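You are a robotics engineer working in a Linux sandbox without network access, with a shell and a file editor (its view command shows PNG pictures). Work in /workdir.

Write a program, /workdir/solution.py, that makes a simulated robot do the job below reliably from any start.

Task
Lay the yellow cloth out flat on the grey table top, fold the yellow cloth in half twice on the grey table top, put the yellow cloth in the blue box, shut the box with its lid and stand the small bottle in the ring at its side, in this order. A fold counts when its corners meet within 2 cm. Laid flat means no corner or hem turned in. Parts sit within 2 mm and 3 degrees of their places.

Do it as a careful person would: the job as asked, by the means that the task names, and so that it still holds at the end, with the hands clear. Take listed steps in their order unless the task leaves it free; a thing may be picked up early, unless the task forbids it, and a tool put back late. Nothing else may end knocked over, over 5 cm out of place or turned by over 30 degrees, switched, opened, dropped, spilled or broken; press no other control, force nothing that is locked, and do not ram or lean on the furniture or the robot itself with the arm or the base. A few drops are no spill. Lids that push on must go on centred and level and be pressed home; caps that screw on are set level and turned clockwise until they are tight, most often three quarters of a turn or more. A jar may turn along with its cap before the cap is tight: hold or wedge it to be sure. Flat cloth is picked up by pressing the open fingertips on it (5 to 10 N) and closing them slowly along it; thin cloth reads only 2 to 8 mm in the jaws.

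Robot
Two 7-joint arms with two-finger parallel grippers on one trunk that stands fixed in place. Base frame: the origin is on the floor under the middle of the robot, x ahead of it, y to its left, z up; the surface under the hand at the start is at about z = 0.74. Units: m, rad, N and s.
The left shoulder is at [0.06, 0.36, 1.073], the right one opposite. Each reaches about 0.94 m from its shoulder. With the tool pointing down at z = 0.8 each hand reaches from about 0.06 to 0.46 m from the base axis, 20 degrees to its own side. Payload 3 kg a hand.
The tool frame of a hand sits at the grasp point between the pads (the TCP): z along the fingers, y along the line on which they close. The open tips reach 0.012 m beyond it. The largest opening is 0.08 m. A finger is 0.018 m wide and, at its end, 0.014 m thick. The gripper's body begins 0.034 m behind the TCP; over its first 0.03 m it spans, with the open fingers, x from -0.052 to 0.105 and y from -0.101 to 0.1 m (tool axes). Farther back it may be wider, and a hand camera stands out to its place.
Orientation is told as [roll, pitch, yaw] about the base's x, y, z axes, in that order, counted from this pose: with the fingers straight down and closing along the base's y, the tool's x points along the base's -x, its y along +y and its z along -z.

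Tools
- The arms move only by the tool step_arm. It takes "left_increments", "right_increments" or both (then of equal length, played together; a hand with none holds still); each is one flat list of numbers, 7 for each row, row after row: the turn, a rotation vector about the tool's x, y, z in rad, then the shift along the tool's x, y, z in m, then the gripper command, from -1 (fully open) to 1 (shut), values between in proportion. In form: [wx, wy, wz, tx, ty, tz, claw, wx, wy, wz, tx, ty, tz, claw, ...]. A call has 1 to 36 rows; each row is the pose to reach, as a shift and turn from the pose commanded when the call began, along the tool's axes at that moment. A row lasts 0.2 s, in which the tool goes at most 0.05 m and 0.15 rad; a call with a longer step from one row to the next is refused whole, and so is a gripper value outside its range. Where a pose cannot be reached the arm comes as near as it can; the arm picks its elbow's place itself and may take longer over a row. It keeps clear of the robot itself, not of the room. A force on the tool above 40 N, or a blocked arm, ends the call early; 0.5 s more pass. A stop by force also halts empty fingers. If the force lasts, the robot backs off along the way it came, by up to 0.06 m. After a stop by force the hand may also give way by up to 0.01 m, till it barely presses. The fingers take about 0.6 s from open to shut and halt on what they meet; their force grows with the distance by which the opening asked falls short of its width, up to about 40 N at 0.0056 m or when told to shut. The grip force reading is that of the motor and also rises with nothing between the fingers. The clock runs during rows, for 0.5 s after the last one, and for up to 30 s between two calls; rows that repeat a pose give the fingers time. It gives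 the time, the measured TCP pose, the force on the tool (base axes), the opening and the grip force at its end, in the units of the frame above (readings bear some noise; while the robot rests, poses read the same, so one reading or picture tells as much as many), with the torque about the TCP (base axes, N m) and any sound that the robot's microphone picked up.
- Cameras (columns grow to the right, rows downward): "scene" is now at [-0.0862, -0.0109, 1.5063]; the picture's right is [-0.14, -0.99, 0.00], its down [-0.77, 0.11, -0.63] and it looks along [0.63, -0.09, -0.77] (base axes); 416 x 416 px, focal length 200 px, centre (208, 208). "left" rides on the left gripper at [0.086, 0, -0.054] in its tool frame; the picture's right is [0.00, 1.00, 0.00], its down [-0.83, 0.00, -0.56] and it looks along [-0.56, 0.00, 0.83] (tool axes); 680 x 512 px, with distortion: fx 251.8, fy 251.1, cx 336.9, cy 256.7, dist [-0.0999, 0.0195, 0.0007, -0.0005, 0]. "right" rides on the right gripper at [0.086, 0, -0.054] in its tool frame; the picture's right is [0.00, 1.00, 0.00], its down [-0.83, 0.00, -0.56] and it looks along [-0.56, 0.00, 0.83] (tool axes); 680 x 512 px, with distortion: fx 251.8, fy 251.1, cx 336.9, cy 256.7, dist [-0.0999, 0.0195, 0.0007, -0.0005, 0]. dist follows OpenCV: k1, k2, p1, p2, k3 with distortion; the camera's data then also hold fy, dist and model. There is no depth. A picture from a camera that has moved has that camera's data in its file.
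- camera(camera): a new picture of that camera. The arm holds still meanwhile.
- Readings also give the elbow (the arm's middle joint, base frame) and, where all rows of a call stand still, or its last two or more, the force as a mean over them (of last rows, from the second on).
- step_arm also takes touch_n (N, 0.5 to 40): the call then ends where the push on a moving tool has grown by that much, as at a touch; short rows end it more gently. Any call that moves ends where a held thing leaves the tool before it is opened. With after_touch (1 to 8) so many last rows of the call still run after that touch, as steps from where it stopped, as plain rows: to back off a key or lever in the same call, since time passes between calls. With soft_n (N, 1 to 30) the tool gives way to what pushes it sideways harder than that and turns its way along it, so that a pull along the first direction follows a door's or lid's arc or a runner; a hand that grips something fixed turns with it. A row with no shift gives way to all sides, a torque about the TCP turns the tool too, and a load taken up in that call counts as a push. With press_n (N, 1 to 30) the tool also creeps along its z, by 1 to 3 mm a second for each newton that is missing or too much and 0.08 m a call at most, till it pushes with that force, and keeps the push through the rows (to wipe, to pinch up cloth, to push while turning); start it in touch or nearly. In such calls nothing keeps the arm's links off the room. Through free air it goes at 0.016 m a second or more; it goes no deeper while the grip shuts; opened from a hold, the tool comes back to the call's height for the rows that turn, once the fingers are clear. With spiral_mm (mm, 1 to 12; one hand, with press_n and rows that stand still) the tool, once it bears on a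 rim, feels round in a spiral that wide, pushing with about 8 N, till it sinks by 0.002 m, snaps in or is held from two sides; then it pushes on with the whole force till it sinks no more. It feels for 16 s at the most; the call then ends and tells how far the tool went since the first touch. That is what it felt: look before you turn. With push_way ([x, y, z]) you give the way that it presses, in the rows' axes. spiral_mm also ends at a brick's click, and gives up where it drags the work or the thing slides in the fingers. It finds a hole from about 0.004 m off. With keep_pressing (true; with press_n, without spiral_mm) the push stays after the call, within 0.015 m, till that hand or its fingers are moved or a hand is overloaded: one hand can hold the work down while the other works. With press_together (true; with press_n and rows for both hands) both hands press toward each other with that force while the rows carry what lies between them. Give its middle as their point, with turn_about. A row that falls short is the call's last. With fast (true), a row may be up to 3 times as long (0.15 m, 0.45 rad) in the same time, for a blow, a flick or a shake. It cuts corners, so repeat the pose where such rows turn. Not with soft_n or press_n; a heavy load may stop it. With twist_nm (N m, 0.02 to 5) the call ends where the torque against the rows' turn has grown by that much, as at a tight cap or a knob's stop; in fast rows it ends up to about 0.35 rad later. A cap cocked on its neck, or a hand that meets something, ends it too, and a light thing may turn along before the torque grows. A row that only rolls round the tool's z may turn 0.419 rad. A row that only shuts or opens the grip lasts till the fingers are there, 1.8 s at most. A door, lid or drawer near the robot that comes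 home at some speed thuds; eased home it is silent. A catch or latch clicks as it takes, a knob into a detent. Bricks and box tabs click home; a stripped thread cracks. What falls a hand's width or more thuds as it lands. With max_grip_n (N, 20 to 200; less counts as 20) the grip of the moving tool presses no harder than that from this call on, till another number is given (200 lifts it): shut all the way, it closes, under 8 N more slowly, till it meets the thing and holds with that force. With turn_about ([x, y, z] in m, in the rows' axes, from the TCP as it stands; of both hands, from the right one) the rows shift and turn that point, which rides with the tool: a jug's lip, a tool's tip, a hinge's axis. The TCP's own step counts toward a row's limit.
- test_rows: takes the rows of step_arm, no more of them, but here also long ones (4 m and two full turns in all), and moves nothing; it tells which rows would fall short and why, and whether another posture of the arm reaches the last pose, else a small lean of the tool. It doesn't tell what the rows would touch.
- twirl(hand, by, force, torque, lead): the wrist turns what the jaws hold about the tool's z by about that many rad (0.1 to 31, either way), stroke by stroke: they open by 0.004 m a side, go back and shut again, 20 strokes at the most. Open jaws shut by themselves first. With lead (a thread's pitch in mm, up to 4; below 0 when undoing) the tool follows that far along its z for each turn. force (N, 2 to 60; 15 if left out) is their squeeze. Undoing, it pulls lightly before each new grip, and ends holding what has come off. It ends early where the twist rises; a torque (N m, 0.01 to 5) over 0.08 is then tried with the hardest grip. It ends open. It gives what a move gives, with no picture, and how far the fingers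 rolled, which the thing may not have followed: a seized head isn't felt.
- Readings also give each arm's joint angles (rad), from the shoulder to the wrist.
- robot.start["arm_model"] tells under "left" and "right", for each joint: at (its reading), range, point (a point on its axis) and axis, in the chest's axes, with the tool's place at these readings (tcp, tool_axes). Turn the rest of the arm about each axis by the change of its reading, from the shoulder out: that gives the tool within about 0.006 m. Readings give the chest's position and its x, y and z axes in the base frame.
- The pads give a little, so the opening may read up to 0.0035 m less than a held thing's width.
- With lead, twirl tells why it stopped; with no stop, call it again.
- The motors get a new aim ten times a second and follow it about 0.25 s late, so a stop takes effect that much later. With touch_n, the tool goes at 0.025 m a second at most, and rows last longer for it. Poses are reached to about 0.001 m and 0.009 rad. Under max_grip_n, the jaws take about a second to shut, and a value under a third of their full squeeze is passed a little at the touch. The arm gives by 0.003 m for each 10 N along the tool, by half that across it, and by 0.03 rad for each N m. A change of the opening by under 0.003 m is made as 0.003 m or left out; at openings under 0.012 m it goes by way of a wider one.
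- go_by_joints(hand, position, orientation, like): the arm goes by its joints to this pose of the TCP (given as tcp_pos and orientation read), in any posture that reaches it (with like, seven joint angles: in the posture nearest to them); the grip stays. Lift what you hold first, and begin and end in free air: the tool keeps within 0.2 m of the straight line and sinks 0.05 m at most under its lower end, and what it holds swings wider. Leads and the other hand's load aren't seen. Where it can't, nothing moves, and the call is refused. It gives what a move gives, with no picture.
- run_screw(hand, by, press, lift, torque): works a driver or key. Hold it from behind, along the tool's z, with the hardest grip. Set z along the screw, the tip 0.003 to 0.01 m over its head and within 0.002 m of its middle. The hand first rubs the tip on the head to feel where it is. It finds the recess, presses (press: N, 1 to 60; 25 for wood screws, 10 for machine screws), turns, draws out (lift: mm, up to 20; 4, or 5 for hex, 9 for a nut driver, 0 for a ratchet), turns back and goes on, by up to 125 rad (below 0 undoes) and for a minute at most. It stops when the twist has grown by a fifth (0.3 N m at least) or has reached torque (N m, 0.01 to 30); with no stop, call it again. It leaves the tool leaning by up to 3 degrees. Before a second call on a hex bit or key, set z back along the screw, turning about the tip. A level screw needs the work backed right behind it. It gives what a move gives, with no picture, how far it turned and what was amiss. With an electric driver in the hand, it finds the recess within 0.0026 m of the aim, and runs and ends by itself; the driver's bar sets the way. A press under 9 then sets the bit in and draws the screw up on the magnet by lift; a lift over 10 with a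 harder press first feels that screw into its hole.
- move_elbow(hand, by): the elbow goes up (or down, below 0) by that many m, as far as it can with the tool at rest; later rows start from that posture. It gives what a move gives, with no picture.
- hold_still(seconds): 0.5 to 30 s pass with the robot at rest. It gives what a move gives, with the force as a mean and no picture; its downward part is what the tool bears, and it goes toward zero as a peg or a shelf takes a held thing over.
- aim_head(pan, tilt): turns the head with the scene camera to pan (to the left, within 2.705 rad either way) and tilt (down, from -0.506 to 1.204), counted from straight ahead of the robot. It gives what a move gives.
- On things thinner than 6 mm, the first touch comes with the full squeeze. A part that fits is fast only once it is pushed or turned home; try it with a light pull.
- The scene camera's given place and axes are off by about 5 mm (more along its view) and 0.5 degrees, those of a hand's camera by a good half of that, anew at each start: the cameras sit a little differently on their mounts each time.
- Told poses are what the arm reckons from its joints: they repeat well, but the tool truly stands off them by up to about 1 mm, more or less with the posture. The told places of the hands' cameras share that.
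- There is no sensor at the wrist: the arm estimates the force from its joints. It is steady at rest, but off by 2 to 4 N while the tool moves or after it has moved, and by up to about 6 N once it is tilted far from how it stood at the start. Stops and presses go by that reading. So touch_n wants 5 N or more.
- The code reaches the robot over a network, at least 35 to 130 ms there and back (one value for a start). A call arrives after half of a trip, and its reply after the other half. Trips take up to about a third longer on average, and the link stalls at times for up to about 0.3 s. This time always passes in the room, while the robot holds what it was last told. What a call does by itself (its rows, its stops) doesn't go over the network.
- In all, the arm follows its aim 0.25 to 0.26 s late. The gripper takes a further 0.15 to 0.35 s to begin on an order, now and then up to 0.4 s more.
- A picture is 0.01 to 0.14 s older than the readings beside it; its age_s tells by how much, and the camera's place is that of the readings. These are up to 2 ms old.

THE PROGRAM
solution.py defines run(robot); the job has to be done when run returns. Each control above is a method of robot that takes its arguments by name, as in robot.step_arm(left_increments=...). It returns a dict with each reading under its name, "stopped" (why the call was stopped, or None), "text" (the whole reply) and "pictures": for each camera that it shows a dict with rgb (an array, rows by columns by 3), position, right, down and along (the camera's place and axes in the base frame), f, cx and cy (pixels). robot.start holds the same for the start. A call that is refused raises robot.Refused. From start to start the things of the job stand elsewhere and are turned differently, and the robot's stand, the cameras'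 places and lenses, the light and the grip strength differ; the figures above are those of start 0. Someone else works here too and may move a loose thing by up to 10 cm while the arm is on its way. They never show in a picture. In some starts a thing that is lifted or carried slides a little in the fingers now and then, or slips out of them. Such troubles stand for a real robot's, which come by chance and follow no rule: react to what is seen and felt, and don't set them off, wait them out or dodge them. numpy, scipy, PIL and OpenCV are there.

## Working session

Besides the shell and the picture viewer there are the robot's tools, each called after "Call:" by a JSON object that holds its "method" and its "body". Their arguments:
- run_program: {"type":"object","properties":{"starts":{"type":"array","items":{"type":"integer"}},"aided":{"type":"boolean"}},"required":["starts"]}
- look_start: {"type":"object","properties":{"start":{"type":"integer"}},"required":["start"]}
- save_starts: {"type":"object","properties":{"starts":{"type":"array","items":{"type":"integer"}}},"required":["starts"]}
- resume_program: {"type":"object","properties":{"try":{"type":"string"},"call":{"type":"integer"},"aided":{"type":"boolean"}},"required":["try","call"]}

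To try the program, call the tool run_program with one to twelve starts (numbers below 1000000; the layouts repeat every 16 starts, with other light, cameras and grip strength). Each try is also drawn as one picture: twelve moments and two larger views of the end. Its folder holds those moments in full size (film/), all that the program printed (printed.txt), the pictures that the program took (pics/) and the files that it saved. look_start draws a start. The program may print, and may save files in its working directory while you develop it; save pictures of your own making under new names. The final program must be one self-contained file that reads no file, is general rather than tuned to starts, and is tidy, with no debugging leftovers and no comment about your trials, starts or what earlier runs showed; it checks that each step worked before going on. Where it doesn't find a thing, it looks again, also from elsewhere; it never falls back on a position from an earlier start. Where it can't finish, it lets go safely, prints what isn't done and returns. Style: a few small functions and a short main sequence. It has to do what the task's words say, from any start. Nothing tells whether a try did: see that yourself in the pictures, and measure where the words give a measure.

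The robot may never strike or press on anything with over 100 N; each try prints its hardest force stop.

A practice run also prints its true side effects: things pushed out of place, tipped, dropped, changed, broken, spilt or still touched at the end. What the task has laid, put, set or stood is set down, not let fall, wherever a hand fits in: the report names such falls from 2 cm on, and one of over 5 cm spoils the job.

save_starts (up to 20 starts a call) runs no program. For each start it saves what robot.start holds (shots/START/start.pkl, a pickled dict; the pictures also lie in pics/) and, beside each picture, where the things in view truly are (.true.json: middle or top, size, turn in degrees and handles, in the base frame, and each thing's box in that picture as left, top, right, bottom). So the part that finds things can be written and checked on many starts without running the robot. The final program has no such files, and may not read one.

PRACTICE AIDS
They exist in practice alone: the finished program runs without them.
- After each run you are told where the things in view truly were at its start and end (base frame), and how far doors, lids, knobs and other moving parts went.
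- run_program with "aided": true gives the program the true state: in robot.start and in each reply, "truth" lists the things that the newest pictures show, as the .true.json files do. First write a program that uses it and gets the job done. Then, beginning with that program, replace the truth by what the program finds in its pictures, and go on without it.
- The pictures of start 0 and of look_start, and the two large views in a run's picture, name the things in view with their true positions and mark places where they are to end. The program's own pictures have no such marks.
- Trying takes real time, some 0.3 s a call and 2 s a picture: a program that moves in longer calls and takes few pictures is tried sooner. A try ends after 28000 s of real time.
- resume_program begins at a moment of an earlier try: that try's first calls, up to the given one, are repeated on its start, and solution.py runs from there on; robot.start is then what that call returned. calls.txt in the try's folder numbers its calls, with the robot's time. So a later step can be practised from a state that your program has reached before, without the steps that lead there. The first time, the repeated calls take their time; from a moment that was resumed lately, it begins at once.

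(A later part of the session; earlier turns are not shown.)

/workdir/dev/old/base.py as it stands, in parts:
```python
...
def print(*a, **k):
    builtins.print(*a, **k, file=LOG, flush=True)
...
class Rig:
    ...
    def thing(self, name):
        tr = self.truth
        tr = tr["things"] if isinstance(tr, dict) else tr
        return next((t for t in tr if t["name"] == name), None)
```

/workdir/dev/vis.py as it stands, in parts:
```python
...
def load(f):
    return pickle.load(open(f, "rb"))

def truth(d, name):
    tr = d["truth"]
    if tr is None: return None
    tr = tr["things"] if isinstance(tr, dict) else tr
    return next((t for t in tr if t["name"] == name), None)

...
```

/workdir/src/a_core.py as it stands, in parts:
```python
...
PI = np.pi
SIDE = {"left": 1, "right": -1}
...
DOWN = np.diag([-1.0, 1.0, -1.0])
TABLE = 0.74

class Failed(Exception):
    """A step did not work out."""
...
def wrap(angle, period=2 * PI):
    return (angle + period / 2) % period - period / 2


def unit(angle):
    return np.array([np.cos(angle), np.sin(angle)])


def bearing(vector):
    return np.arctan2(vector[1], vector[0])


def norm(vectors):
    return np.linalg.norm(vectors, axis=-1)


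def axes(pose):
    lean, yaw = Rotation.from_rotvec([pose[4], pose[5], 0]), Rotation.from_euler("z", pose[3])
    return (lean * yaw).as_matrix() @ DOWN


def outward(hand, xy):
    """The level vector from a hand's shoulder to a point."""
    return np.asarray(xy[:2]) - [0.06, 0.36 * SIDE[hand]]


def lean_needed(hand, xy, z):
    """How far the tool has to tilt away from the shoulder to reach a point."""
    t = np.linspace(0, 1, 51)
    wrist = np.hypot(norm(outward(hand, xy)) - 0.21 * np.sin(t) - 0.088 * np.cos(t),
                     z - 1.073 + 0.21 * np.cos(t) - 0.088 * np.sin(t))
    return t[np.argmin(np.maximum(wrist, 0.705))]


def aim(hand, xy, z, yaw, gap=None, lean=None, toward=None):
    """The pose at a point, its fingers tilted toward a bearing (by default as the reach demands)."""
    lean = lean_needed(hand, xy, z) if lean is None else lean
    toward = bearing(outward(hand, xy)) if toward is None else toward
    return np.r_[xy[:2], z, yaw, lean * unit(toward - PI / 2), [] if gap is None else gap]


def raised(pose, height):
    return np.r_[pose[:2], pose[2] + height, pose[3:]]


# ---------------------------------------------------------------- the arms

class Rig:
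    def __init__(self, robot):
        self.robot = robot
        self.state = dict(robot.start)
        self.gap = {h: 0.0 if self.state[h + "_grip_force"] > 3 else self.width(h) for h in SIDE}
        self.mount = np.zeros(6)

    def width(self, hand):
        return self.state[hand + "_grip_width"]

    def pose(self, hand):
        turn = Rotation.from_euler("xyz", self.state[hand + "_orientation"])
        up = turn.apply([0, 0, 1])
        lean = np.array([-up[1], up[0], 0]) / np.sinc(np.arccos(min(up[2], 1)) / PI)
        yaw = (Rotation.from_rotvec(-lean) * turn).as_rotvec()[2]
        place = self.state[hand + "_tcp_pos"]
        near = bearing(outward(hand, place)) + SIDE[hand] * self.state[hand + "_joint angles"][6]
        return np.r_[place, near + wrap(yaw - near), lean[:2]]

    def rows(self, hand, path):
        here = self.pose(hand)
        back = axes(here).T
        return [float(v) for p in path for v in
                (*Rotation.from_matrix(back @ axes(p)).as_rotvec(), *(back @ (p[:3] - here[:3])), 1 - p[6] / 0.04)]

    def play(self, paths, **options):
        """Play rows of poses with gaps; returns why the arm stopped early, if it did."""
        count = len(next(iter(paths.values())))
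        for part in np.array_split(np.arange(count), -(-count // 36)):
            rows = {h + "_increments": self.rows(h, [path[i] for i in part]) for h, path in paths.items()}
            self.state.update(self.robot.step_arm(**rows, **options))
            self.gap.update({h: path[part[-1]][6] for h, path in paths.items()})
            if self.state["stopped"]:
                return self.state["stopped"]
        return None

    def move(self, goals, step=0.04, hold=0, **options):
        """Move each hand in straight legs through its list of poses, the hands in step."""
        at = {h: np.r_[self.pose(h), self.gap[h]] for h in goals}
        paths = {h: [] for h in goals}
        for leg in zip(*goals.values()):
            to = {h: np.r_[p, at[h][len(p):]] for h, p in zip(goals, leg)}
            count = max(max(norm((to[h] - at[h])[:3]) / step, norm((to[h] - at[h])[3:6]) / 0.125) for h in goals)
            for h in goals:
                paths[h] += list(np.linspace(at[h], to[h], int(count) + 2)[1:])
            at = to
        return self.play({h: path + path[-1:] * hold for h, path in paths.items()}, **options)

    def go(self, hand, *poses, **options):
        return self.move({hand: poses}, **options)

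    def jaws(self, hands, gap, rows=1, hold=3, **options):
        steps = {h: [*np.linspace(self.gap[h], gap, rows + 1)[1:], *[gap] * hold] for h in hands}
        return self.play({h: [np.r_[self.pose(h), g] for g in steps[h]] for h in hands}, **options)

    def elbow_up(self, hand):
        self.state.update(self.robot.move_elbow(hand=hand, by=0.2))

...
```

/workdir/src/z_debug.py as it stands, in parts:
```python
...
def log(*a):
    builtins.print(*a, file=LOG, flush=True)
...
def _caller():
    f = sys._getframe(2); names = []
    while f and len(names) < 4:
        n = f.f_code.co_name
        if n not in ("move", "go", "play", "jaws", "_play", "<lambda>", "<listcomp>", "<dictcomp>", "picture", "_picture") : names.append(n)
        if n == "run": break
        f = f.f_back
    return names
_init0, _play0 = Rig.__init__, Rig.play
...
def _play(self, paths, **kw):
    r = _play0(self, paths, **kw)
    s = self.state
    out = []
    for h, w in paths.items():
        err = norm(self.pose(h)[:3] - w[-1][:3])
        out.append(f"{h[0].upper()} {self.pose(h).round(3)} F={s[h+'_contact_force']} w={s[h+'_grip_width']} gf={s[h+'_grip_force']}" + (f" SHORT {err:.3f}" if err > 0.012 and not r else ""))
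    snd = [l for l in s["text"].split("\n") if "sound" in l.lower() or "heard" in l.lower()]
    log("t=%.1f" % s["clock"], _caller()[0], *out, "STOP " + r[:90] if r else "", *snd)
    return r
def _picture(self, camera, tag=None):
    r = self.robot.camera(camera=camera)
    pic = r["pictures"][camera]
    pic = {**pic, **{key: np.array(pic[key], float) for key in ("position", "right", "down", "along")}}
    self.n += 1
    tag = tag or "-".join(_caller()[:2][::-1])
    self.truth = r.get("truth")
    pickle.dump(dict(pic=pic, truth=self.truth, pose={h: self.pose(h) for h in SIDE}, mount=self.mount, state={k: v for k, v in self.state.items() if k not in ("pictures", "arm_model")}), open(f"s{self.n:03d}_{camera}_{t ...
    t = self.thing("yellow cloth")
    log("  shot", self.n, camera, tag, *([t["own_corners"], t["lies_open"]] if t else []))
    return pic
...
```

View /tmp/m.png

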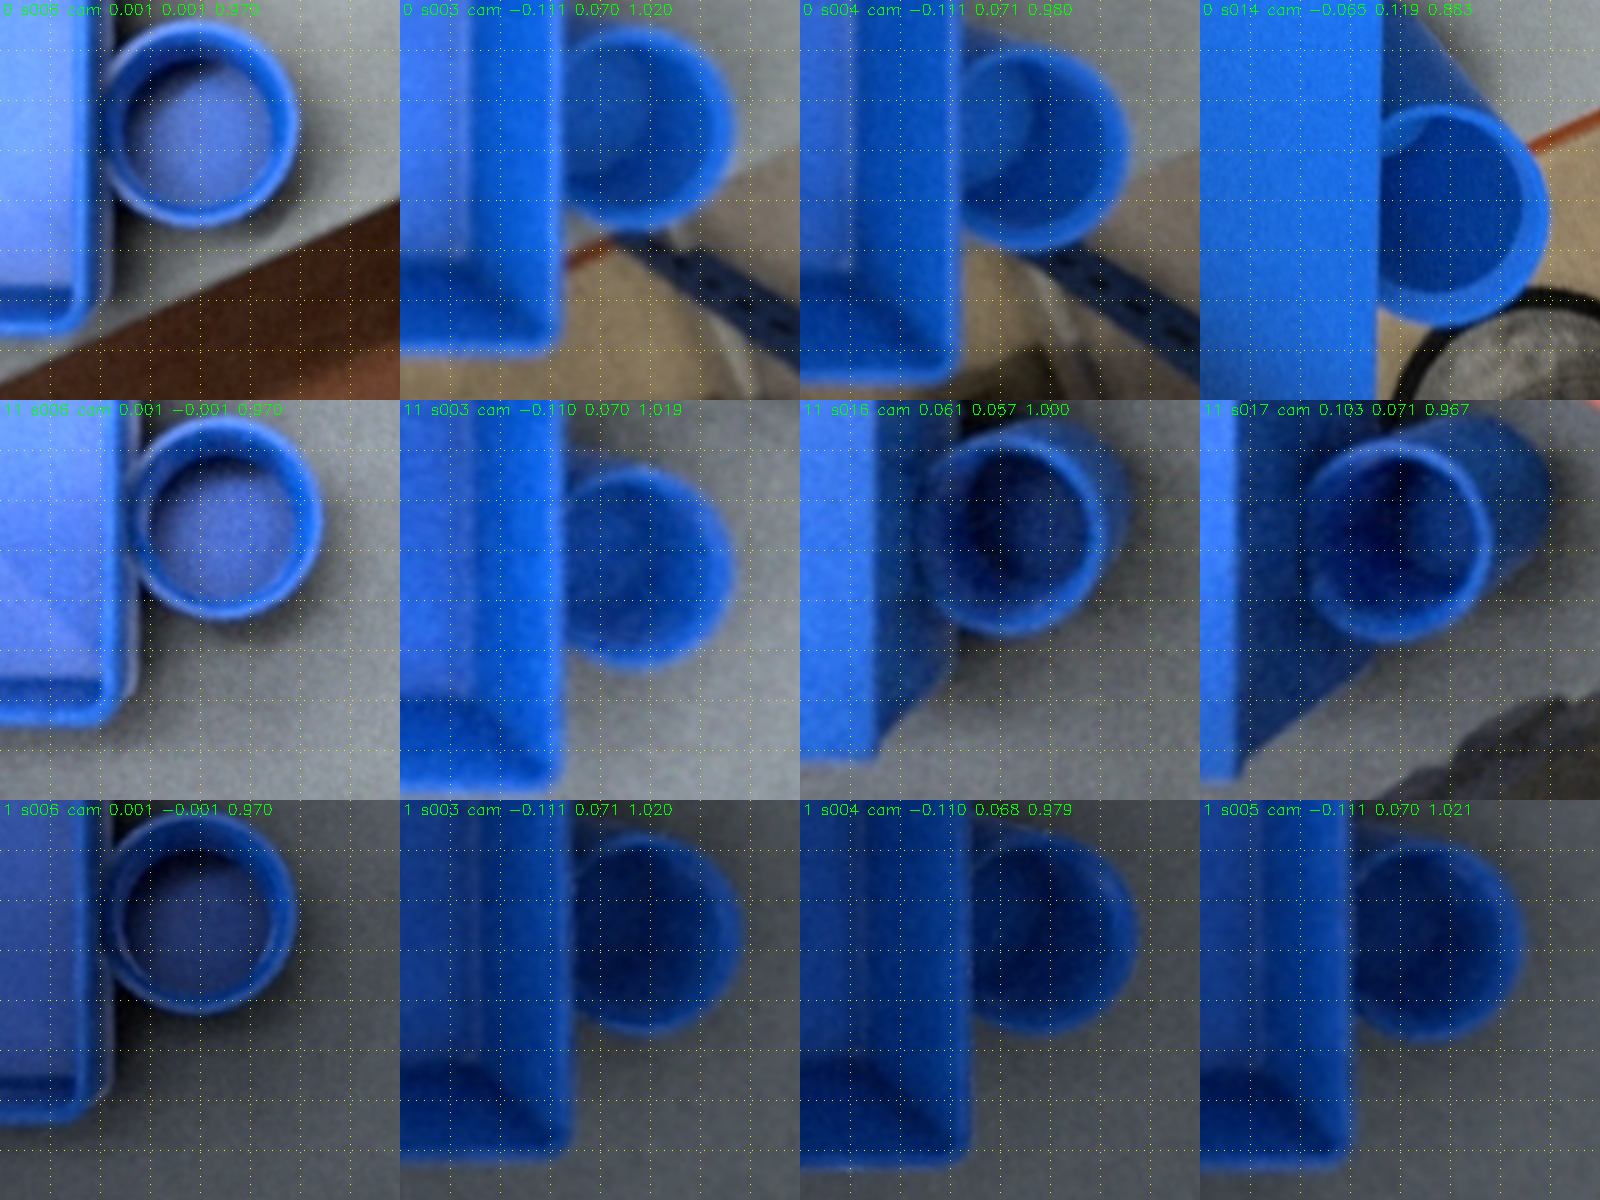

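```bash
cat > /workdir/src/b_see.py <<'E'


# ---------------------------------------------------------------- seeing

def project(pic, points):
    offset = points - pic["position"]
    depth = np.maximum(offset @ pic["along"], 1e-3)
    x, y = offset @ pic["right"] / depth, offset @ pic["down"] / depth
    k1, k2, p1, p2, k3 = pic.get("dist", np.zeros(5))
    r2 = x * x + y * y
    bulge = 1 + r2 * (k1 + r2 * (k2 + r2 * k3))
    u = pic["f"] * (x * bulge + 2 * p1 * x * y + p2 * (r2 + 2 * x * x)) + pic["cx"]
    v = pic.get("fy", pic["f"]) * (y * bulge + p1 * (r2 + 2 * y * y) + 2 * p2 * x * y) + pic["cy"]
    return np.where(r2 < 4, [u, v], -100).astype(np.float32)


def remounted(pic, mount):
    """A picture whose camera is shifted and turned a little along its own axes."""
    frame = np.array([pic["right"], pic["down"], pic["along"]])
    right, down, along = Rotation.from_rotvec(mount[3:]).as_matrix().T @ frame
    return {**pic, "position": pic["position"] + mount[:3] @ frame, "right": right, "down": down, "along": along}


class Plan:
    """A picture redrawn as a map of the level plane at height z, with a mask for each colour."""

    def __init__(self, pic, z, centre=(0.61, -0.175), half=(0.39, 0.775), cell=0.002):
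        self.pic, self.z, self.cell = pic, z, cell
        self.origin = np.asarray(centre[:2]) - half
        count = (2 * np.broadcast_to(half, 2) / cell).astype(int)
        self.xy = self.origin + cell * np.dstack(np.meshgrid(*map(np.arange, count)))
        u, v = project(pic, np.dstack([self.xy, np.full(count[::-1], z)]))
        self.rgb = cv2.remap(cv2.GaussianBlur(pic["rgb"], (0, 0), 0.7), u, v, cv2.INTER_LINEAR)
        hue, colour, light = cv2.split(cv2.cvtColor(self.rgb.astype(np.float32), cv2.COLOR_RGB2HSV))
        self.seen = (u > 2) & (v > 2) & (u < pic["rgb"].shape[1] - 3) & (v < pic["rgb"].shape[0] - 3)
        self.above_fingers = self.seen & (v < pic["cy"] + 0.31 * pic["f"])
        vivid = self.seen & (colour > 0.42) & (light > 18)
        self.yellow = vivid & (hue > 34) & (hue < 75) & (colour > 0.5)
        self.orange = vivid & (hue > 10) & (hue < 34) & (colour > 0.55)
        self.red = vivid & ((hue < 9) | (hue > 335))
        self.blue = vivid & (hue > 200) & (hue < 245)

    def outlines(self, mask, holes=False):
        """The outlines of a mask's patches, or of the holes in them, the largest first."""
        found, family = cv2.findContours(mask.astype(np.uint8), cv2.RETR_CCOMP, cv2.CHAIN_APPROX_NONE)
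        found = [c[:, 0] for i, c in enumerate(found) if (family[0, i, 3] >= 0) == holes and len(c) > 8]
        return sorted((self.origin + self.cell * c for c in found), key=area, reverse=True)

    def cells(self, xy):
        return np.round((np.asarray(xy)[..., :2] - self.origin) / self.cell).astype(np.int32)

    def at(self, mask, xy):
        column, row = np.moveaxis(np.clip(self.cells(xy), 0, np.array(mask.shape[::-1]) - 1), -1, 0)
        return mask[row, column]

    def filled(self, *outlines):
        return cv2.fillPoly(np.zeros(self.seen.shape, np.uint8), [self.cells(o) for o in outlines], 1)

    def depth(self, mask):
        """How far each cell lies inside a mask."""
        return cv2.distanceTransform(np.pad(mask.astype(np.uint8), 1), cv2.DIST_L2, 5)[1:-1, 1:-1] * self.cell


def area(outline):
    return cv2.contourArea(outline.astype(np.float32))


def middle(outline):
    m = cv2.moments((outline - outline[0]).astype(np.float32) * 1000)
    return outline[0] + np.array([m["m10"], m["m01"]]) / max(m["m00"], 1e-6) / 1000


def see_knob(plan):
    for hole in plan.outlines(plan.blue, holes=True):
        inside = plan.filled(hole) > 0
        width = min(cv2.minAreaRect(hole.astype(np.float32))[1])
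        if 0.022 < width < 0.042 and area(hole) < 0.002 and plan.yellow[inside].mean() < 0.2:
            return middle(hole)
    return None


def see_cap(plan):
    for patch in plan.outlines(plan.red):
        around = norm(plan.xy - middle(patch)) < 0.025
        if 0.00015 < area(patch) < 0.0015 and plan.orange[around].mean() < 0.1:
            return middle(patch)
    return None


def see_box(plan):
    """The middle of the open box: the widest blue patch that has no knob."""
    depth = plan.depth(plan.filled(*plan.outlines(plan.blue | plan.yellow))) * (plan.depth(~plan.blue) < 0.1)
    knob = see_knob(plan)
    if knob is not None:
        depth[norm(plan.xy - knob) < 0.14] = 0
    for _ in range(4):
        spot = plan.xy.reshape(-1, 2)[depth.argmax()]
        around = norm(plan.xy - spot)
        if depth.max() > 0.06 and plan.blue[abs(around - 0.085) < 0.005].mean() > 0.4:
            return spot
        depth[around < 0.1] = 0
    return None


def blue_edge(pic, z, centre):
    """Points on the edge of the blue patch around a point, as rays along the camera's axes."""
    plan = Plan(pic, z, centre, 0.17, 0.0006)
    edge = np.vstack([o for o in plan.outlines(plan.blue) if area(o) > 0.002] or [np.zeros((0, 2))])[::3]
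    edge = edge[plan.at(plan.depth(plan.seen), edge) > 0.002]
    if len(edge) < 100:
        raise Failed("the blue edges are not in view")
    return edge, (np.c_[edge, np.full(len(edge), z)] - pic["position"]) @ np.array([pic["right"], pic["down"], pic["along"]]).T


def fit_square(pics, centre, z, free=()):
    """The pose of the box's rim or the lid's plate, the camera's mounting error, and the share of the edge seen.

    x, y and yaw are always fitted; free lists further numbers of the twelve (pose, then mounting) to fit.
    """
    edges, rays = zip(*(blue_edge(pic, z, centre) for pic in pics))
    steps = np.vstack([e[6:] - e[:-6] for e in edges])
    guess = np.r_[centre[:2], z, np.angle(np.exp(4j * bearing(steps.T)).sum()) / 4, np.zeros(8)]
    free = [0, 1, 3, *free]

    def on_plate(numbers):
        frame, hits = axes(numbers) @ DOWN, []
        for pic, ray in zip(pics, rays):
            pic = remounted(pic, numbers[6:])
            eye = (pic["position"] - numbers[:3]) @ frame
            ray = ray @ np.array([pic["right"], pic["down"], pic["along"]]) @ frame
            hits.append(eye[:2] - ray[:, :2] * eye[2] / ray[:, 2:])
        return np.vstack(hits)

    def misfit(values, which):
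        numbers = guess.copy()
        numbers[which] = values
        return np.r_[abs(on_plate(numbers)).max(1) - BOX / 2, numbers[6:] * [0.2, 0.2, 0.2, 0.1, 0.1, 0.1]]

    for scale, which in ((0.01, free[:3]), (0.002, free), (0.0006, free)):
        guess[which] = least_squares(misfit, guess[which], args=(which,), loss="cauchy", f_scale=scale, x_scale=0.01).x
    hits = on_plate(guess)
    hits = hits[abs(abs(hits).max(1) - BOX / 2) < 0.0015]
    return guess[:6], guess[6:], len(hits) * 0.0018 / (4 * BOX * len(pics))
E
cd /workdir; sed -i 's/^TABLE = 0.74$/TABLE = 0.74\nBOX = 0.186/' src/a_core.py
cat > dev/lib.py <<'E'
import sys, os
exec(open('/workdir/src/a_core.py').read() + open('/workdir/src/b_see.py').read())
from vis import load, truth, sheet
import glob, time
np.set_printoptions(precision=4, suppress=True, linewidth=200)
E
cd dev; python - <<'E'
from lib import *
for s in (0,1,8,11):
    R=f'../runs/009_start{s}/'
    d=load(glob.glob(R+'s002*')[0]); b=truth(d,'cloth box'); t=time.time()
    p=Plan(d['pic'],0.77)
    print(s,'box',see_box(p),b['top'],'knob',see_knob(p),truth(d,'blue lid')['centre'],'cap',see_cap(Plan(d['pic'],0.82)),truth(d,'small bottle')['centre'],time.time()-t)
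    pics=[load(f)['pic'] for f in sorted(glob.glob(R+'s*_box.pkl'))]; t=time.time()
    pose,mount,share=fit_square(pics,see_box(p),0.785,range(6,12))
    print('  ',pose[:2]-b['top'][:2],np.degrees(wrap(pose[3]-np.radians(b['yaw']),PI/2)),mount,share,time.time()-t)
    for pic in pics:
        print('     single',fit_square([pic],pose,0.785)[0][:4]-pose[:4],fit_square([remounted(pic,mount)],pose,0.785,[2,4,5])[0]-pose)
    for tag,z in (('_lid',0.75),('prelid',.75),('gotlid',.75),('uplid',.87),('right_overbox',.807),('onbox',.789),('shut',.789)):
        d=load(glob.glob(R+'s*'+tag+'.pkl')[0]); l=truth(d,'blue lid')
        if s==1: continue
        q,_,sh=fit_square([remounted(d['pic'],mount)],np.array(l['centre']),z,[2,4,5])
        print('     ',tag,q[:3]-l['centre'],np.degrees(wrap(q[3]-np.radians(l['yaw']),PI/2)).round(2),np.degrees(q[4:]).round(2),round(sh,2))
E
```

```text
0 box [ 0.372 -0.668] [0.375, -0.664, 0.744] knob [ 0.7473 -0.686 ] [0.745, -0.683, 0.757] cap [ 0.5633 -0.7863] [0.562, -0.783, 0.787] 0.0810549259185791
   [ 0.     -0.0007] -0.29350155550927726 [-0.0003 -0.0023  0.0029  0.003   0.0012  0.0011] 0.8274193548387097 0.13751602172851562
     single [ 0.0045 -0.0001  0.      0.0022] [ 0.0002 -0.0001  0.0005  0.0009 -0.0009  0.0062]
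     single [ 0.0014  0.0016  0.     -0.0001] [ 0.0003 -0.     -0.0005 -0.0002  0.001   0.0085]
     single [-0.0029  0.003   0.     -0.0007] [ 0.0002  0.0001  0.0003 -0.0003 -0.0032  0.0053]
      _lid [-0.0009 -0.0015 -0.008 ] -0.88 [-0.73 -0.05] 0.95
      prelid [ 0.0009 -0.0005 -0.0071] -0.66 [-0.47  0.16] 0.85
      gotlid [ 0.001  -0.0003 -0.0078] -0.86 [-0.3   0.28] 0.69
      uplid [ 0.0004 -0.0014 -0.0084] -0.69 [ 0.11 -0.12] 0.6
      right_overbox [-0.0001 -0.0008 -0.0088] -0.1 [ 0.08 -0.05] 0.6
      onbox [ 0.0005 -0.0005 -0.0081] -0.19 [-0.11  0.22] 0.59
      shut [-0.0005 -0.0003 -0.0085] -0.16 [-0.12  0.37] 0.84
1 box [ 0.378 -0.672] [0.382, -0.667, 0.744] knob [ 0.737  -0.5108] [0.738, -0.51, 0.757] cap [ 0.5499 -0.8267] [0.55, -0.825, 0.787] 0.06586599349975586
   [-0.0009 -0.0001] 0.424505903296792 [ 0.0013 -0.0009  0.0018  0.0012  0.0007  0.0005] 0.929032258064516 0.12595343589782715
     single [ 0.0006 -0.0011  0.     -0.    ] [ 0.0002 -0.0002  0.0004  0.0005  0.      0.0023]
     single [ 0.0016  0.0009  0.     -0.003 ] [ 0.0001  0.0001 -0.0004  0.0004 -0.0021  0.0084]
     single [-0.0004  0.0025  0.     -0.004 ] [ 0.0003  0.0004  0.0002  0.0002 -0.0092  0.0038]
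8 box [ 0.462 -0.664] [0.462, -0.658, 0.744] knob [ 0.8285 -0.7053] [0.833, -0.705, 0.757] cap [ 0.6495 -0.7123] [0.651, -0.712, 0.787] 0.06297183036804199
   [ 0.001  -0.0003] -0.46987993838954406 [ 0.0013 -0.0001 -0.0041 -0.0027  0.0002 -0.0006] 0.6911290322580644 0.10977721214294434
     single [-0.0005  0.0008  0.      0.0014] [ 0.      0.0001  0.0001  0.0001 -0.0021  0.0018]
     single [0.0014 0.0019 0.     0.0006] [ 0.     -0.     -0.0001 -0.0001  0.0004  0.0002]
     single [0.0012 0.0029 0.     0.0004] [ 0.0002  0.      0.0001 -0.0002 -0.0015  0.0038]
      _lid [ 0.0009 -0.0011 -0.0078] 0.23 [-0.33 -0.29] 0.97
      prelid [ 0.0007 -0.0013 -0.0078] 0.28 [-0.04  0.03] 0.86
      gotlid [ 0.0009 -0.0012 -0.0075] 0.26 [ 0.01 -0.06] 0.71
      uplid [ 0.0006 -0.0003 -0.008 ] 0.26 [0.1  0.03] 0.7
      right_overbox [ 0.0012 -0.0012 -0.0079] -0.12 [-0.07 -0.2 ] 0.55
      onbox [ 0.0012 -0.0003 -0.0074] 0.3 [ 0.12 -0.13] 0.53
      shut [ 0.001  -0.     -0.0076] 0.3 [-0.2   0.05] 0.71
11 box [ 0.362 -0.676] [0.373, -0.67, 0.744] knob [ 0.6284 -0.7216] [0.637, -0.72, 0.757] cap [ 0.3521 -0.8436] [0.359, -0.841, 0.787] 0.06449222564697266
   [-0.0009 -0.0016] -0.3639676067953969 [ 0.     -0.0005 -0.0004 -0.0171  0.0028  0.001 ] 0.9209677419354838 0.13737988471984863
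     single [-0.0042  0.      0.     -0.0004] [-0.0003  0.0002  0.0002 -0.0011 -0.0055 -0.0065]
     single [-0.0007 -0.0035  0.      0.0021] [ 0.0001  0.0001 -0.0004 -0.0009  0.      0.0013]
     single [ 0.0039 -0.0015  0.      0.0016] [ 0.0003  0.0002  0.0004 -0.0003 -0.0056  0.0102]
      _lid [-0.0007 -0.0014 -0.007 ] -0.37 [-0.15  0.59] 0.76
      prelid [-0.0011 -0.0021 -0.0079] -0.41 [0.03 0.19] 0.67
      gotlid [-0.     -0.0011 -0.008 ] -0.44 [0.06 0.28] 0.56
      uplid [ 0.1154 -0.0084  0.0105] 33.84 [-14.04  34.43] 1.3
      right_overbox [-0.0008 -0.0014 -0.0087] 0.25 [-0.35  0.37] 0.64
      onbox [-0.001  -0.001  -0.0082] 0.15 [0.04 0.26] 0.65
      shut [-0.0007 -0.0008 -0.008 ] -0.4 [0.06 0.22] 0.94
```

```bash
cd /workdir/dev; python - <<'E'
from lib import *
for s in (0,1,8,11):
    R=f'../runs/009_start{s}/'
    d=load(glob.glob(R+'s002*')[0]); b=truth(d,'cloth box')
    pics=[load(f)['pic'] for f in sorted(glob.glob(R+'s*_box.pkl'))]
    pose,mount,share=fit_square(pics,np.array(b['top']),0.785,range(6,12))
    yaw=np.radians(b['yaw'])+wrap(pose[3]-np.radians(b['yaw']),PI/2)
    Rm=np.array([unit(yaw),unit(yaw+PI/2)])
    c0=pose[:2]+np.array([0.111,-0.054])@Rm
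    for pic in [load(glob.glob(R+'s*_ring.pkl')[0])['pic']]+pics:
      pic=remounted(pic,mount); out=[]
      for z in (0.765,0.77,0.775):
        p=Plan(pic,z,c0,0.04,0.0003); o=(p.outlines(p.blue)[0]-pose[:2])@Rm.T
        o=o[(norm(o-[0.111,-0.054])<0.025)&(o[:,0]>0.106)]
        eye=(pic['position'][:2]-pose[:2])@Rm.T-[0.111,-0.054]
        if norm(eye)>0.05: o=o[(o-[0.111,-0.054])@eye<0]
        r=least_squares(lambda v:norm(o-v[:2])-v[2],[0.111,-0.054,0.019],loss='cauchy',f_scale=0.0005).x
        out.append(r)
      print(s,*out)
E
```

```text
0 [ 0.1112 -0.0539  0.0201] [ 0.1112 -0.0542  0.0196] [ 0.1112 -0.0545  0.0191]
0 [ 0.1141 -0.0566  0.0204] [ 0.1115 -0.0556  0.0203] [ 0.1087 -0.0545  0.0203]
0 [ 0.1148 -0.057   0.0201] [ 0.1117 -0.0558  0.02  ] [ 0.1085 -0.0546  0.0201]
0 [ 0.1144 -0.057   0.0202] [ 0.1119 -0.056   0.02  ] [ 0.1091 -0.0549  0.0201]
1 [ 0.1105 -0.0542  0.0207] [ 0.1105 -0.0546  0.0202] [ 0.1106 -0.0551  0.0197]
1 [ 0.1137 -0.0563  0.0206] [ 0.1114 -0.0551  0.0202] [ 0.109  -0.054   0.0199]
1 [ 0.1148 -0.0568  0.0203] [ 0.1121 -0.0556  0.0198] [ 0.1094 -0.0543  0.0193]
1 [ 0.114  -0.0564  0.0206] [ 0.1117 -0.0552  0.0202] [ 0.1094 -0.0541  0.0198]
8 [ 0.1105 -0.0545  0.0195] [ 0.1105 -0.0548  0.0191] [ 0.1105 -0.0551  0.0186]
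8 [ 0.1146 -0.0568  0.0194] [ 0.1124 -0.0557  0.019 ] [ 0.1102 -0.0547  0.0186]
8 [ 0.1165 -0.0643  0.0129] [ 0.1151 -0.0637  0.0117] [ 0.1137 -0.0625  0.0106]
8 [ 0.1166 -0.0552  0.0166] [ 0.1123 -0.0558  0.0187] [ 0.1104 -0.0545  0.0181]
11 [ 0.1113 -0.0544  0.0205] [ 0.1114 -0.0547  0.02  ] [ 0.1114 -0.0551  0.0195]
11 [ 0.114  -0.0567  0.0202] [ 0.1117 -0.0556  0.0198] [ 0.1095 -0.0544  0.0194]
11 [ 0.1146 -0.0567  0.0199] [ 0.1119 -0.0554  0.0195] [ 0.1092 -0.054   0.0191]
11 [ 0.1143 -0.0564  0.0202] [ 0.1121 -0.0553  0.0198] [ 0.1098 -0.0541  0.0194]
```

```bash
cd /workdir; python - <<'E'
import re
p='src/a_core.py'; s=open(p).read()
s=s.replace('''BOX = 0.186
''','''CLOTH = 0.272
BOX, BOX_RIM = 0.186, 0.785
LID_ON_TABLE, LID_ON_BOX, KNOB_Z, KNOB = 0.749, 0.788, 0.762, 0.028
RING_PLACE, RING_RADIUS, RING_RIM = np.array([0.111, -0.055]), 0.0197, 0.771
CAP_Z, BOTTLE = 0.818, 0.029
''')
s=s.replace('''    return np.r_[pose[:2], pose[2] + height, pose[3:]]
''','''    return np.r_[pose[:2], pose[2] + height, pose[3:]]


def spun(vectors, angle):
    return vectors @ np.array([unit(angle), unit(angle + PI / 2)])


def pose_of(place, frame, near):
    """The pose of a tool frame, with the yaw that lies nearest to a given one."""
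    turn = Rotation.from_matrix(frame @ DOWN)
    up = turn.apply([0, 0, 1])
    lean = np.array([-up[1], up[0], 0]) / np.sinc(np.arccos(min(up[2], 1)) / PI)
    yaw = (Rotation.from_rotvec(-lean) * turn).as_rotvec()[2]
    return np.r_[place, near + wrap(yaw - near), lean[:2]]
''')
a=s.index('    def pose(self, hand):'); b=s.index('    def rows(')
s=s[:a]+'''    def pose(self, hand):
        place = self.state[hand + "_tcp_pos"]
        frame = Rotation.from_euler("xyz", self.state[hand + "_orientation"]).as_matrix() @ DOWN
        return pose_of(place, frame, bearing(outward(hand, place)) + SIDE[hand] * self.state[hand + "_joint angles"][6])

    def holds(self, hand):
        return self.gap[hand] == 0 and self.width(hand) > 0.0012

'''+s[b:]
a=s.index('    def play('); b=s.index('    def move(')
s=s[:a]+'''    def play(self, paths, **options):
        """Play rows of poses with gaps. Returns whether a touch ended them; any other early end is a failure."""
        count = len(next(iter(paths.values())))
        for part in np.array_split(np.arange(count), -(-count // 36)):
            rows = {h + "_increments": self.rows(h, [path[i] for i in part]) for h, path in paths.items()}
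            self.state.update(self.robot.step_arm(**rows, **options))
            self.gap.update({h: path[part[-1]][6] for h, path in paths.items()})
            stopped = self.state["stopped"]
            if stopped and "touch_n" in options and "left the tool" not in stopped:
                return True
            if stopped:
                raise Failed(stopped.split(";")[0])
            if "press_n" not in options and max(norm(self.pose(h)[:3] - paths[h][part[-1]][:3]) for h in paths) > 0.025:
                raise Failed("an arm fell short of its aim")
        return False

'''+s[b:]
a=s.index('    def elbow_up(')
s=s[:a]+'''    def travel(self, goals):
        """Take empty hands to their poses by way of a height that clears all things on the table."""
        def high(pose):
            return raised(pose, max(0, 0.9 - pose[2]))
        self.move({h: [high(self.pose(h)), high(pose), pose] for h, pose in goals.items()}, step=0.048)

    def park(self, hand):
        """Take a hand aside and bring its arm back to the elbow-up posture."""
        pose = aim(hand, [0.5, 0.4 * SIDE[hand]], 1.08, 0, 0.08)
        try:
            self.travel({hand: pose})
        except Failed:
            pass
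        self.state.update(self.robot.go_by_joints(hand=hand, position=pose[:3].tolist(), orientation=[0, 0, 0],
                                                  like=[0, -0.2, 0, 2.3, 0, 1.1, 0]))

    def picture(self, camera):
        pic = self.robot.camera(camera=camera)["pictures"][camera]
        pic = {**pic, **{key: np.array(pic[key], float) for key in ("position", "right", "down", "along")}}
        return remounted(pic, self.mount) if camera == "right" else pic
'''
s=s.replace('''            for h in goals:
                paths[h] += list(np.linspace(at[h], to[h], int(count) + 2)[1:])
''','''            for h in goals:
                paths[h] += list(np.linspace(at[h], to[h], int(count + 1.98))[1:])
''').replace("return self.play({h: path + path[-1:] * hold for h, path in paths.items()}, **options)","return self.play({h: path + [at[h]] * (hold if path else 1) for h, path in paths.items()}, **options)")
open(p,'w').write(s)

p='src/b_see.py'; s=open(p).read()
a=s.index('def fit_square(')
s=s[:a]+'''def fit_square(pics, guess, free):
    """Fit the box's rim or the lid's plate to the blue edges.

    The twelve numbers are the square's pose and the camera's mounting error; free lists those to fit
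    besides x, y and yaw. A guess without a yaw counts as rough. Also gives the share of the edge that was seen.
    """
    edges, rays = zip(*(blue_edge(pic, guess[2], guess) for pic in pics))
    numbers = np.r_[guess, np.zeros(12 - len(guess))]
    stages = [(0.002, [0, 1, 3, *free]), (0.0006, [0, 1, 3, *free])]
    if len(guess) == 3:
        steps = np.vstack([edge[6:] - edge[:-6] for edge in edges])
        numbers[3] = np.angle(np.exp(4j * bearing(steps.T)).sum()) / 4
        stages.insert(0, (0.008, [0, 1, 3]))

    def misfit(values, which):
        numbers[which] = values
        frame, hits = axes(numbers) @ DOWN, []
        for pic, ray in zip(pics, rays):
            pic = remounted(pic, numbers[6:])
            eye = (pic["position"] - numbers[:3]) @ frame
            ray = ray @ camera_axes(pic) @ frame
            hits.append(eye[:2] - ray[:, :2] * eye[2] / ray[:, 2:])
        return np.r_[abs(np.vstack(hits)).max(1) - BOX / 2, numbers[6:] * [0.2, 0.2, 0.2, 0.1, 0.1, 0.1]]

    for scale, which in stages:
        best = least_squares(misfit, numbers[which], args=(which,), loss="cauchy", f_scale=scale, x_scale=0.01).x
        left_over = misfit(best, which)
    return numbers[:6], numbers[6:], (abs(left_over) < 0.0015).sum() * 0.0018 / (4 * BOX * len(pics))


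def fit_ring(pics, box):
    """The middle of the ring, on whichever side of the box it is."""
    plans = [Plan(pic, RING_RIM, box, 0.17, 0.0005) for pic in pics]
    probes = RING_PLACE + 0.013 * unit(np.linspace(-1.5, 1, 9)).T
    yaw = max(box[3] + np.arange(4) * PI / 2, key=lambda a: sum(p.at(p.blue, box[:2] + spun(probes, a)).sum() for p in plans))
    guess, arc = box[:2] + spun(RING_PLACE, yaw), []
    for plan in plans:
        edge = plan.outlines(plan.blue)[0] - guess
        away = guess - plan.pic["position"][:2]
        arc += list(edge[(abs(norm(edge) - RING_RADIUS) < 0.005) & (edge @ away > 0) & (edge @ unit(yaw) > -0.003)])
    if len(arc) < 60:
        raise Failed("the ring is not in view")

    def misfit(shift):
        return np.r_[norm(np.array(arc) - shift) - RING_RADIUS, shift]
    return guess + least_squares(misfit, [0, 0], loss="cauchy", f_scale=0.001, x_scale=0.01).x
'''
s=s.replace('''def remounted(pic, mount):''','''def camera_axes(pic):
    return np.array([pic["right"], pic["down"], pic["along"]])


def remounted(pic, mount):''').replace('frame = np.array([pic["right"], pic["down"], pic["along"]])','frame = camera_axes(pic)').replace('@ np.array([pic["right"], pic["down"], pic["along"]]).T','@ camera_axes(pic).T')
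open(p,'w').write(s)

p='src/z_debug.py'; s=open(p).read()
s=s.replace('''    r = _play0(self, paths, **kw)
    s = self.state''','''    try:
        return _play0(self, paths, **kw)
    finally:
        _say(self, paths)
def _say(self, paths):
    s = self.state; r = s["stopped"]''').replace('''*snd)
    return r''','''*snd)''').replace('"_play", ','"_play", "_say", "travel", ').replace('''    self.n += 1
''','''    self.n += 1
    if camera == "right": pic = remounted(pic, self.mount)
''')
s+='''
def print(*a):
    log("PRINT", *a); builtins.print(*a)
'''
open(p,'w').write(s)
E
cat > src/c_find.py <<'E'


# ---------------------------------------------------------------- finding things

STATIONS = [("right", 0.57, -0.55), ("right", 0.62, -0.15), ("left", 0.62, 0.2), ("right", 0.42, -0.68),
            ("right", 0.42, -0.3), ("right", 0.68, -0.68), ("left", 0.45, 0.3)]


def search(rig, name, see, z):
    """Look over the table from one place after another until a thing is seen."""
    for hand, *xy in STATIONS:
        rig.travel({hand: aim(hand, xy, 1.12, 0, 0.08, lean=0.25, toward=PI)})
        spot = see(Plan(rig.picture(hand), z))
        if hand == "left":
            rig.park(hand)
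        if spot is not None:
            return spot
    raise Failed(f"the {name} is nowhere to be seen")


def look_closely(rig, see, point, half=0.15):
    """The right camera's place, and where it sees a thing at the height of a point near it."""
    pic = rig.picture("right")
    spot = see(Plan(pic, point[2], point, half, 0.0006))
    if spot is None:
        raise Failed("the thing is no longer where it was seen")
    return pic["position"], np.r_[spot, point[2]]


def locate(rig, see, point, grip_at):
    """A thing's place in space, from two views on either side above the pose that would grip it."""
    total, weighted, rays = np.zeros((3, 3)), np.zeros(3), []
    for shift in (-0.05, 0.05):
        pose = grip_at(point + [0, 0, 0.12])
        pose[:3] += shift * axes(pose)[:, 1]
        rig.travel({"right": pose})
        eye, point = look_closely(rig, see, point)
        across = np.eye(3) - np.outer(point - eye, point - eye) / norm(point - eye) ** 2
        total, weighted, rays = total + across, weighted + across @ eye, rays + [(eye, across)]
    point = np.linalg.solve(total, weighted)
    if max(norm(across @ (point - eye)) for eye, across in rays) > 0.003 or not TABLE < point[2] < 0.86:
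        raise Failed("two views of the thing disagree")
    return point


def measure_box(rig, xy, z):
    """The box's pose and its ring's middle from three views, which also calibrate the right camera."""
    for _ in range(2):
        pics, start = [], bearing(outward("right", xy))
        for turn, height in ((2.2, 0.19), (0.8, 0.14), (-0.6, 0.19)):
            rig.travel({"right": aim("right", xy, z + height, start + turn, 0.08)})
            pics.append(rig.picture("right"))
        box, mount, share = fit_square(pics, np.r_[xy[:2], z], range(6, 12))
        log("box", box, mount, share)
        if share > 0.6 and norm(box[:2] - xy[:2]) < 0.03 and abs(mount[:3]).max() < 0.012:
            rig.mount = rig.mount + mount
            return box, fit_ring([remounted(pic, mount) for pic in pics], box)
        xy = box[:2]
    raise Failed("the box's outline is unclear")
E
cat > src/e_rigid.py <<'E'


# ---------------------------------------------------------------- the lid and the bottle

def pick_up(rig, see, point, grip_at, size):
    """Close the right hand on a located thing, making sure on the way down that it is still there."""
    pose = grip_at(point)
    rig.travel({"right": raised(pose, 0.05)})
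    for height in (0.05, 0):
        touched = height == 0 and rig.go("right", pose, step=0.005, touch_n=8)
        if touched or norm(look_closely(rig, see, point, 0.06)[1] - point) > 0.008:
            raise Failed("the thing has moved")
    rig.jaws(["right"], 0)
    if abs(rig.width("right") - size) > 0.005:
        raise Failed("the grip missed")
    return rig.pose("right")


def lower(rig, pose, above=0.01, force=5):
    """Lower the load from just above a pose until it touches; returns how far above the pose it stayed."""
    rig.go("right", raised(pose, above), step=0.03)
    rig.go("right", raised(pose, -0.012), step=0.002, touch_n=force)
    return rig.pose("right")[2] - pose[2]


def release(rig):
    rig.jaws(["right"], 0.055, rows=3, hold=2)
    rig.go("right", raised(rig.pose("right"), 0.07), step=0.025)


def put_back(rig, pose, height):
    here = rig.pose("right")
    rig.go("right", raised(here, pose[2] + height - here[2]), raised(pose, height))
    lower(rig, pose, 0.015)
    release(rig)


def knob_grip(point):
    """Far out the tool must lean; it then has its camera on the high side."""
    lean = lean_needed("right", point, point[2])
    yaw = bearing(outward("right", point)) + (PI if lean_needed("right", point, TABLE) > 0 else 0.5)
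    return aim("right", point, point[2] + 0.006, yaw, 0.06, lean)


def moved_along(pose, held, goal):
    """The tool's pose that takes a held thing from one pose to another."""
    turn = axes(goal) @ axes(held).T
    return pose_of(goal[:3] + turn @ (pose[:3] - held[:3]), turn @ axes(pose), pose[3] + goal[3] - held[3])


def lid_in_hand(rig, guess):
    lid, _, share = fit_square([rig.picture("right")], guess, [2, 4, 5])
    log("lid", lid, share, rig.thing("blue lid"))
    if share < 0.35:
        raise Failed("the lid's outline is unclear")
    return lid


def seat_lid(rig, grip, box):
    """Carry the gripped lid level to the box and lower it in. Returns whether it went home."""
    lid = lid_in_hand(rig, np.r_[grip[:2], LID_ON_TABLE])
    turn = bearing(outward("right", box)) + 0.5 - grip[3]
    yaw = lid[3] + turn + wrap(box[3] - lid[3] - turn, PI / 2)
    via = np.array([0.55, max(lid[1], box[1], -0.68)])
    way = [np.r_[lid[:2], 0.87, lid[3], 0, 0]]
    way += [np.r_[lid[:2] + (via - lid[:2]) * min(1, 2 * t), 0.87, lid[3] + (yaw - lid[3]) * t, 0, 0] for t in (0.25, 0.5, 0.75, 1)]
    way += [np.r_[box[:2], z, yaw, 0, 0] for z in (0.87, LID_ON_BOX + 0.02)]
    rig.go("right", *(moved_along(grip, lid, goal) for goal in way), hold=1)
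    pose = rig.pose("right")
    home = moved_along(pose, lid_in_hand(rig, moved_along(lid, grip, pose)), raised(way[-1], -0.02))
    home[:2] += OFFSET.pop(0) if OFFSET else 0
    high = lower(rig, home); log("high", high)
    if high > 0.002:
        rig.play({"right": [np.r_[rig.pose("right"), 0]] * 3}, press_n=8, spiral_mm=4); log(rig.state["text"][:500])
    log("high", rig.pose("right")[2] - home[2])
    return rig.pose("right")[2] - home[2] < 0.002


def shut_box(rig):
    box, _ = measure_box(rig, search(rig, "box", see_box, BOX_RIM), BOX_RIM)
    knob = locate(rig, see_knob, np.r_[search(rig, "lid", see_knob, KNOB_Z), KNOB_Z], knob_grip)
    log("knob", knob, rig.thing("blue lid"))
    grip = pick_up(rig, see_knob, knob, knob_grip, KNOB)
    if not seat_lid(rig, grip, box):
        put_back(rig, grip, 0.12)
        raise Failed("the lid did not go home")
    release(rig)
    return box


def bottle_grip(point):
    """The hand leans away from the wall on the right, with its camera on the open side."""
    pose = aim("right", point, point[2] - 0.016, -PI / 2, 0.06)
    pose[4] -= 0.2
    return pose


def stand_bottle(rig, box):
    box, ring = measure_box(rig, box, LID_ON_BOX)
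    log("ring", ring)
    cap = locate(rig, see_cap, np.r_[search(rig, "bottle", see_cap, CAP_Z), CAP_Z], bottle_grip)
    log("cap", cap, rig.thing("small bottle"))
    grip = pick_up(rig, see_cap, cap, bottle_grip, BOTTLE)
    along = axes(grip)[:2, 1]
    foot = cap[:2] + along * ((grip[:2] - cap[:2]) @ along)
    home = np.r_[grip[:2] + ring - foot, grip[2] + 0.004, grip[3:]]
    home[:2] += OFFSET.pop(0) if OFFSET else 0
    rig.go("right", raised(grip, 0.085), raised(home, 0.08), raised(home, 0.04), step=0.03)
    high = lower(rig, home, 0.035); log("high", high)
    if high > 0.008:
        rig.play({"right": [np.r_[rig.pose("right"), 0]] * 3}, press_n=6, spiral_mm=5); log(rig.state["text"][:500])
    log("high", rig.pose("right")[2] - home[2])
    if rig.pose("right")[2] - home[2] > 0.008:
        put_back(rig, grip, 0.085)
        raise Failed("the bottle did not go into the ring")
    release(rig)
    log("cap", locate(rig, see_cap, np.r_[ring, CAP_Z], bottle_grip), rig.thing("small bottle"))
E
cat > dev/e9.py <<'E'
OFFSET = []
def run(robot):
    g = Rig(robot)
    for h in SIDE: g.park(h); log(g.state[h + "_joint angles"], g.state["clock"])
    k = int(round(robot.start["truth"]["things"][0]["centre"][0] * 1000 if isinstance(robot.start["truth"], dict) else robot.start["truth"][0]["centre"][0] * 1000))
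    if k % 2: OFFSET.extend([np.array([0.002, 0.002]), np.array([-0.002, 0.0025])])
    log("offsets", OFFSET)
    try:
        box = shut_box(g)
        stand_bottle(g, box)
    except Failed as why:
        print(why)
        release(g)
    g.move({"left": [aim("left", [0.55, 0.1], 1.1, -PI / 2, lean=0.977, toward=-PI / 2)], "right": [raised(g.pose("right"), 0.1)]})
    for yaw in (0, PI / 2):
        g.go("right", aim("right", [0.55, -0.3], 0.95, yaw, 0.08)); g.picture("left", "hand")
    g.go("right", aim("right", [0.7, -0.1], 1.05, 0, 0.08)) if 0 else None
E
cat > build.sh <<'E'
#!/bin/bash
cd /workdir; cat src/[a-f]_*.py src/z_debug.py "$@" > solution.py; (cd /tmp; python -c "
import sys; sys.path.insert(0,'/workdir'); import solution")
E
chmod +x build.sh; ./build.sh dev/e9.py
```

```text
(no output)
```

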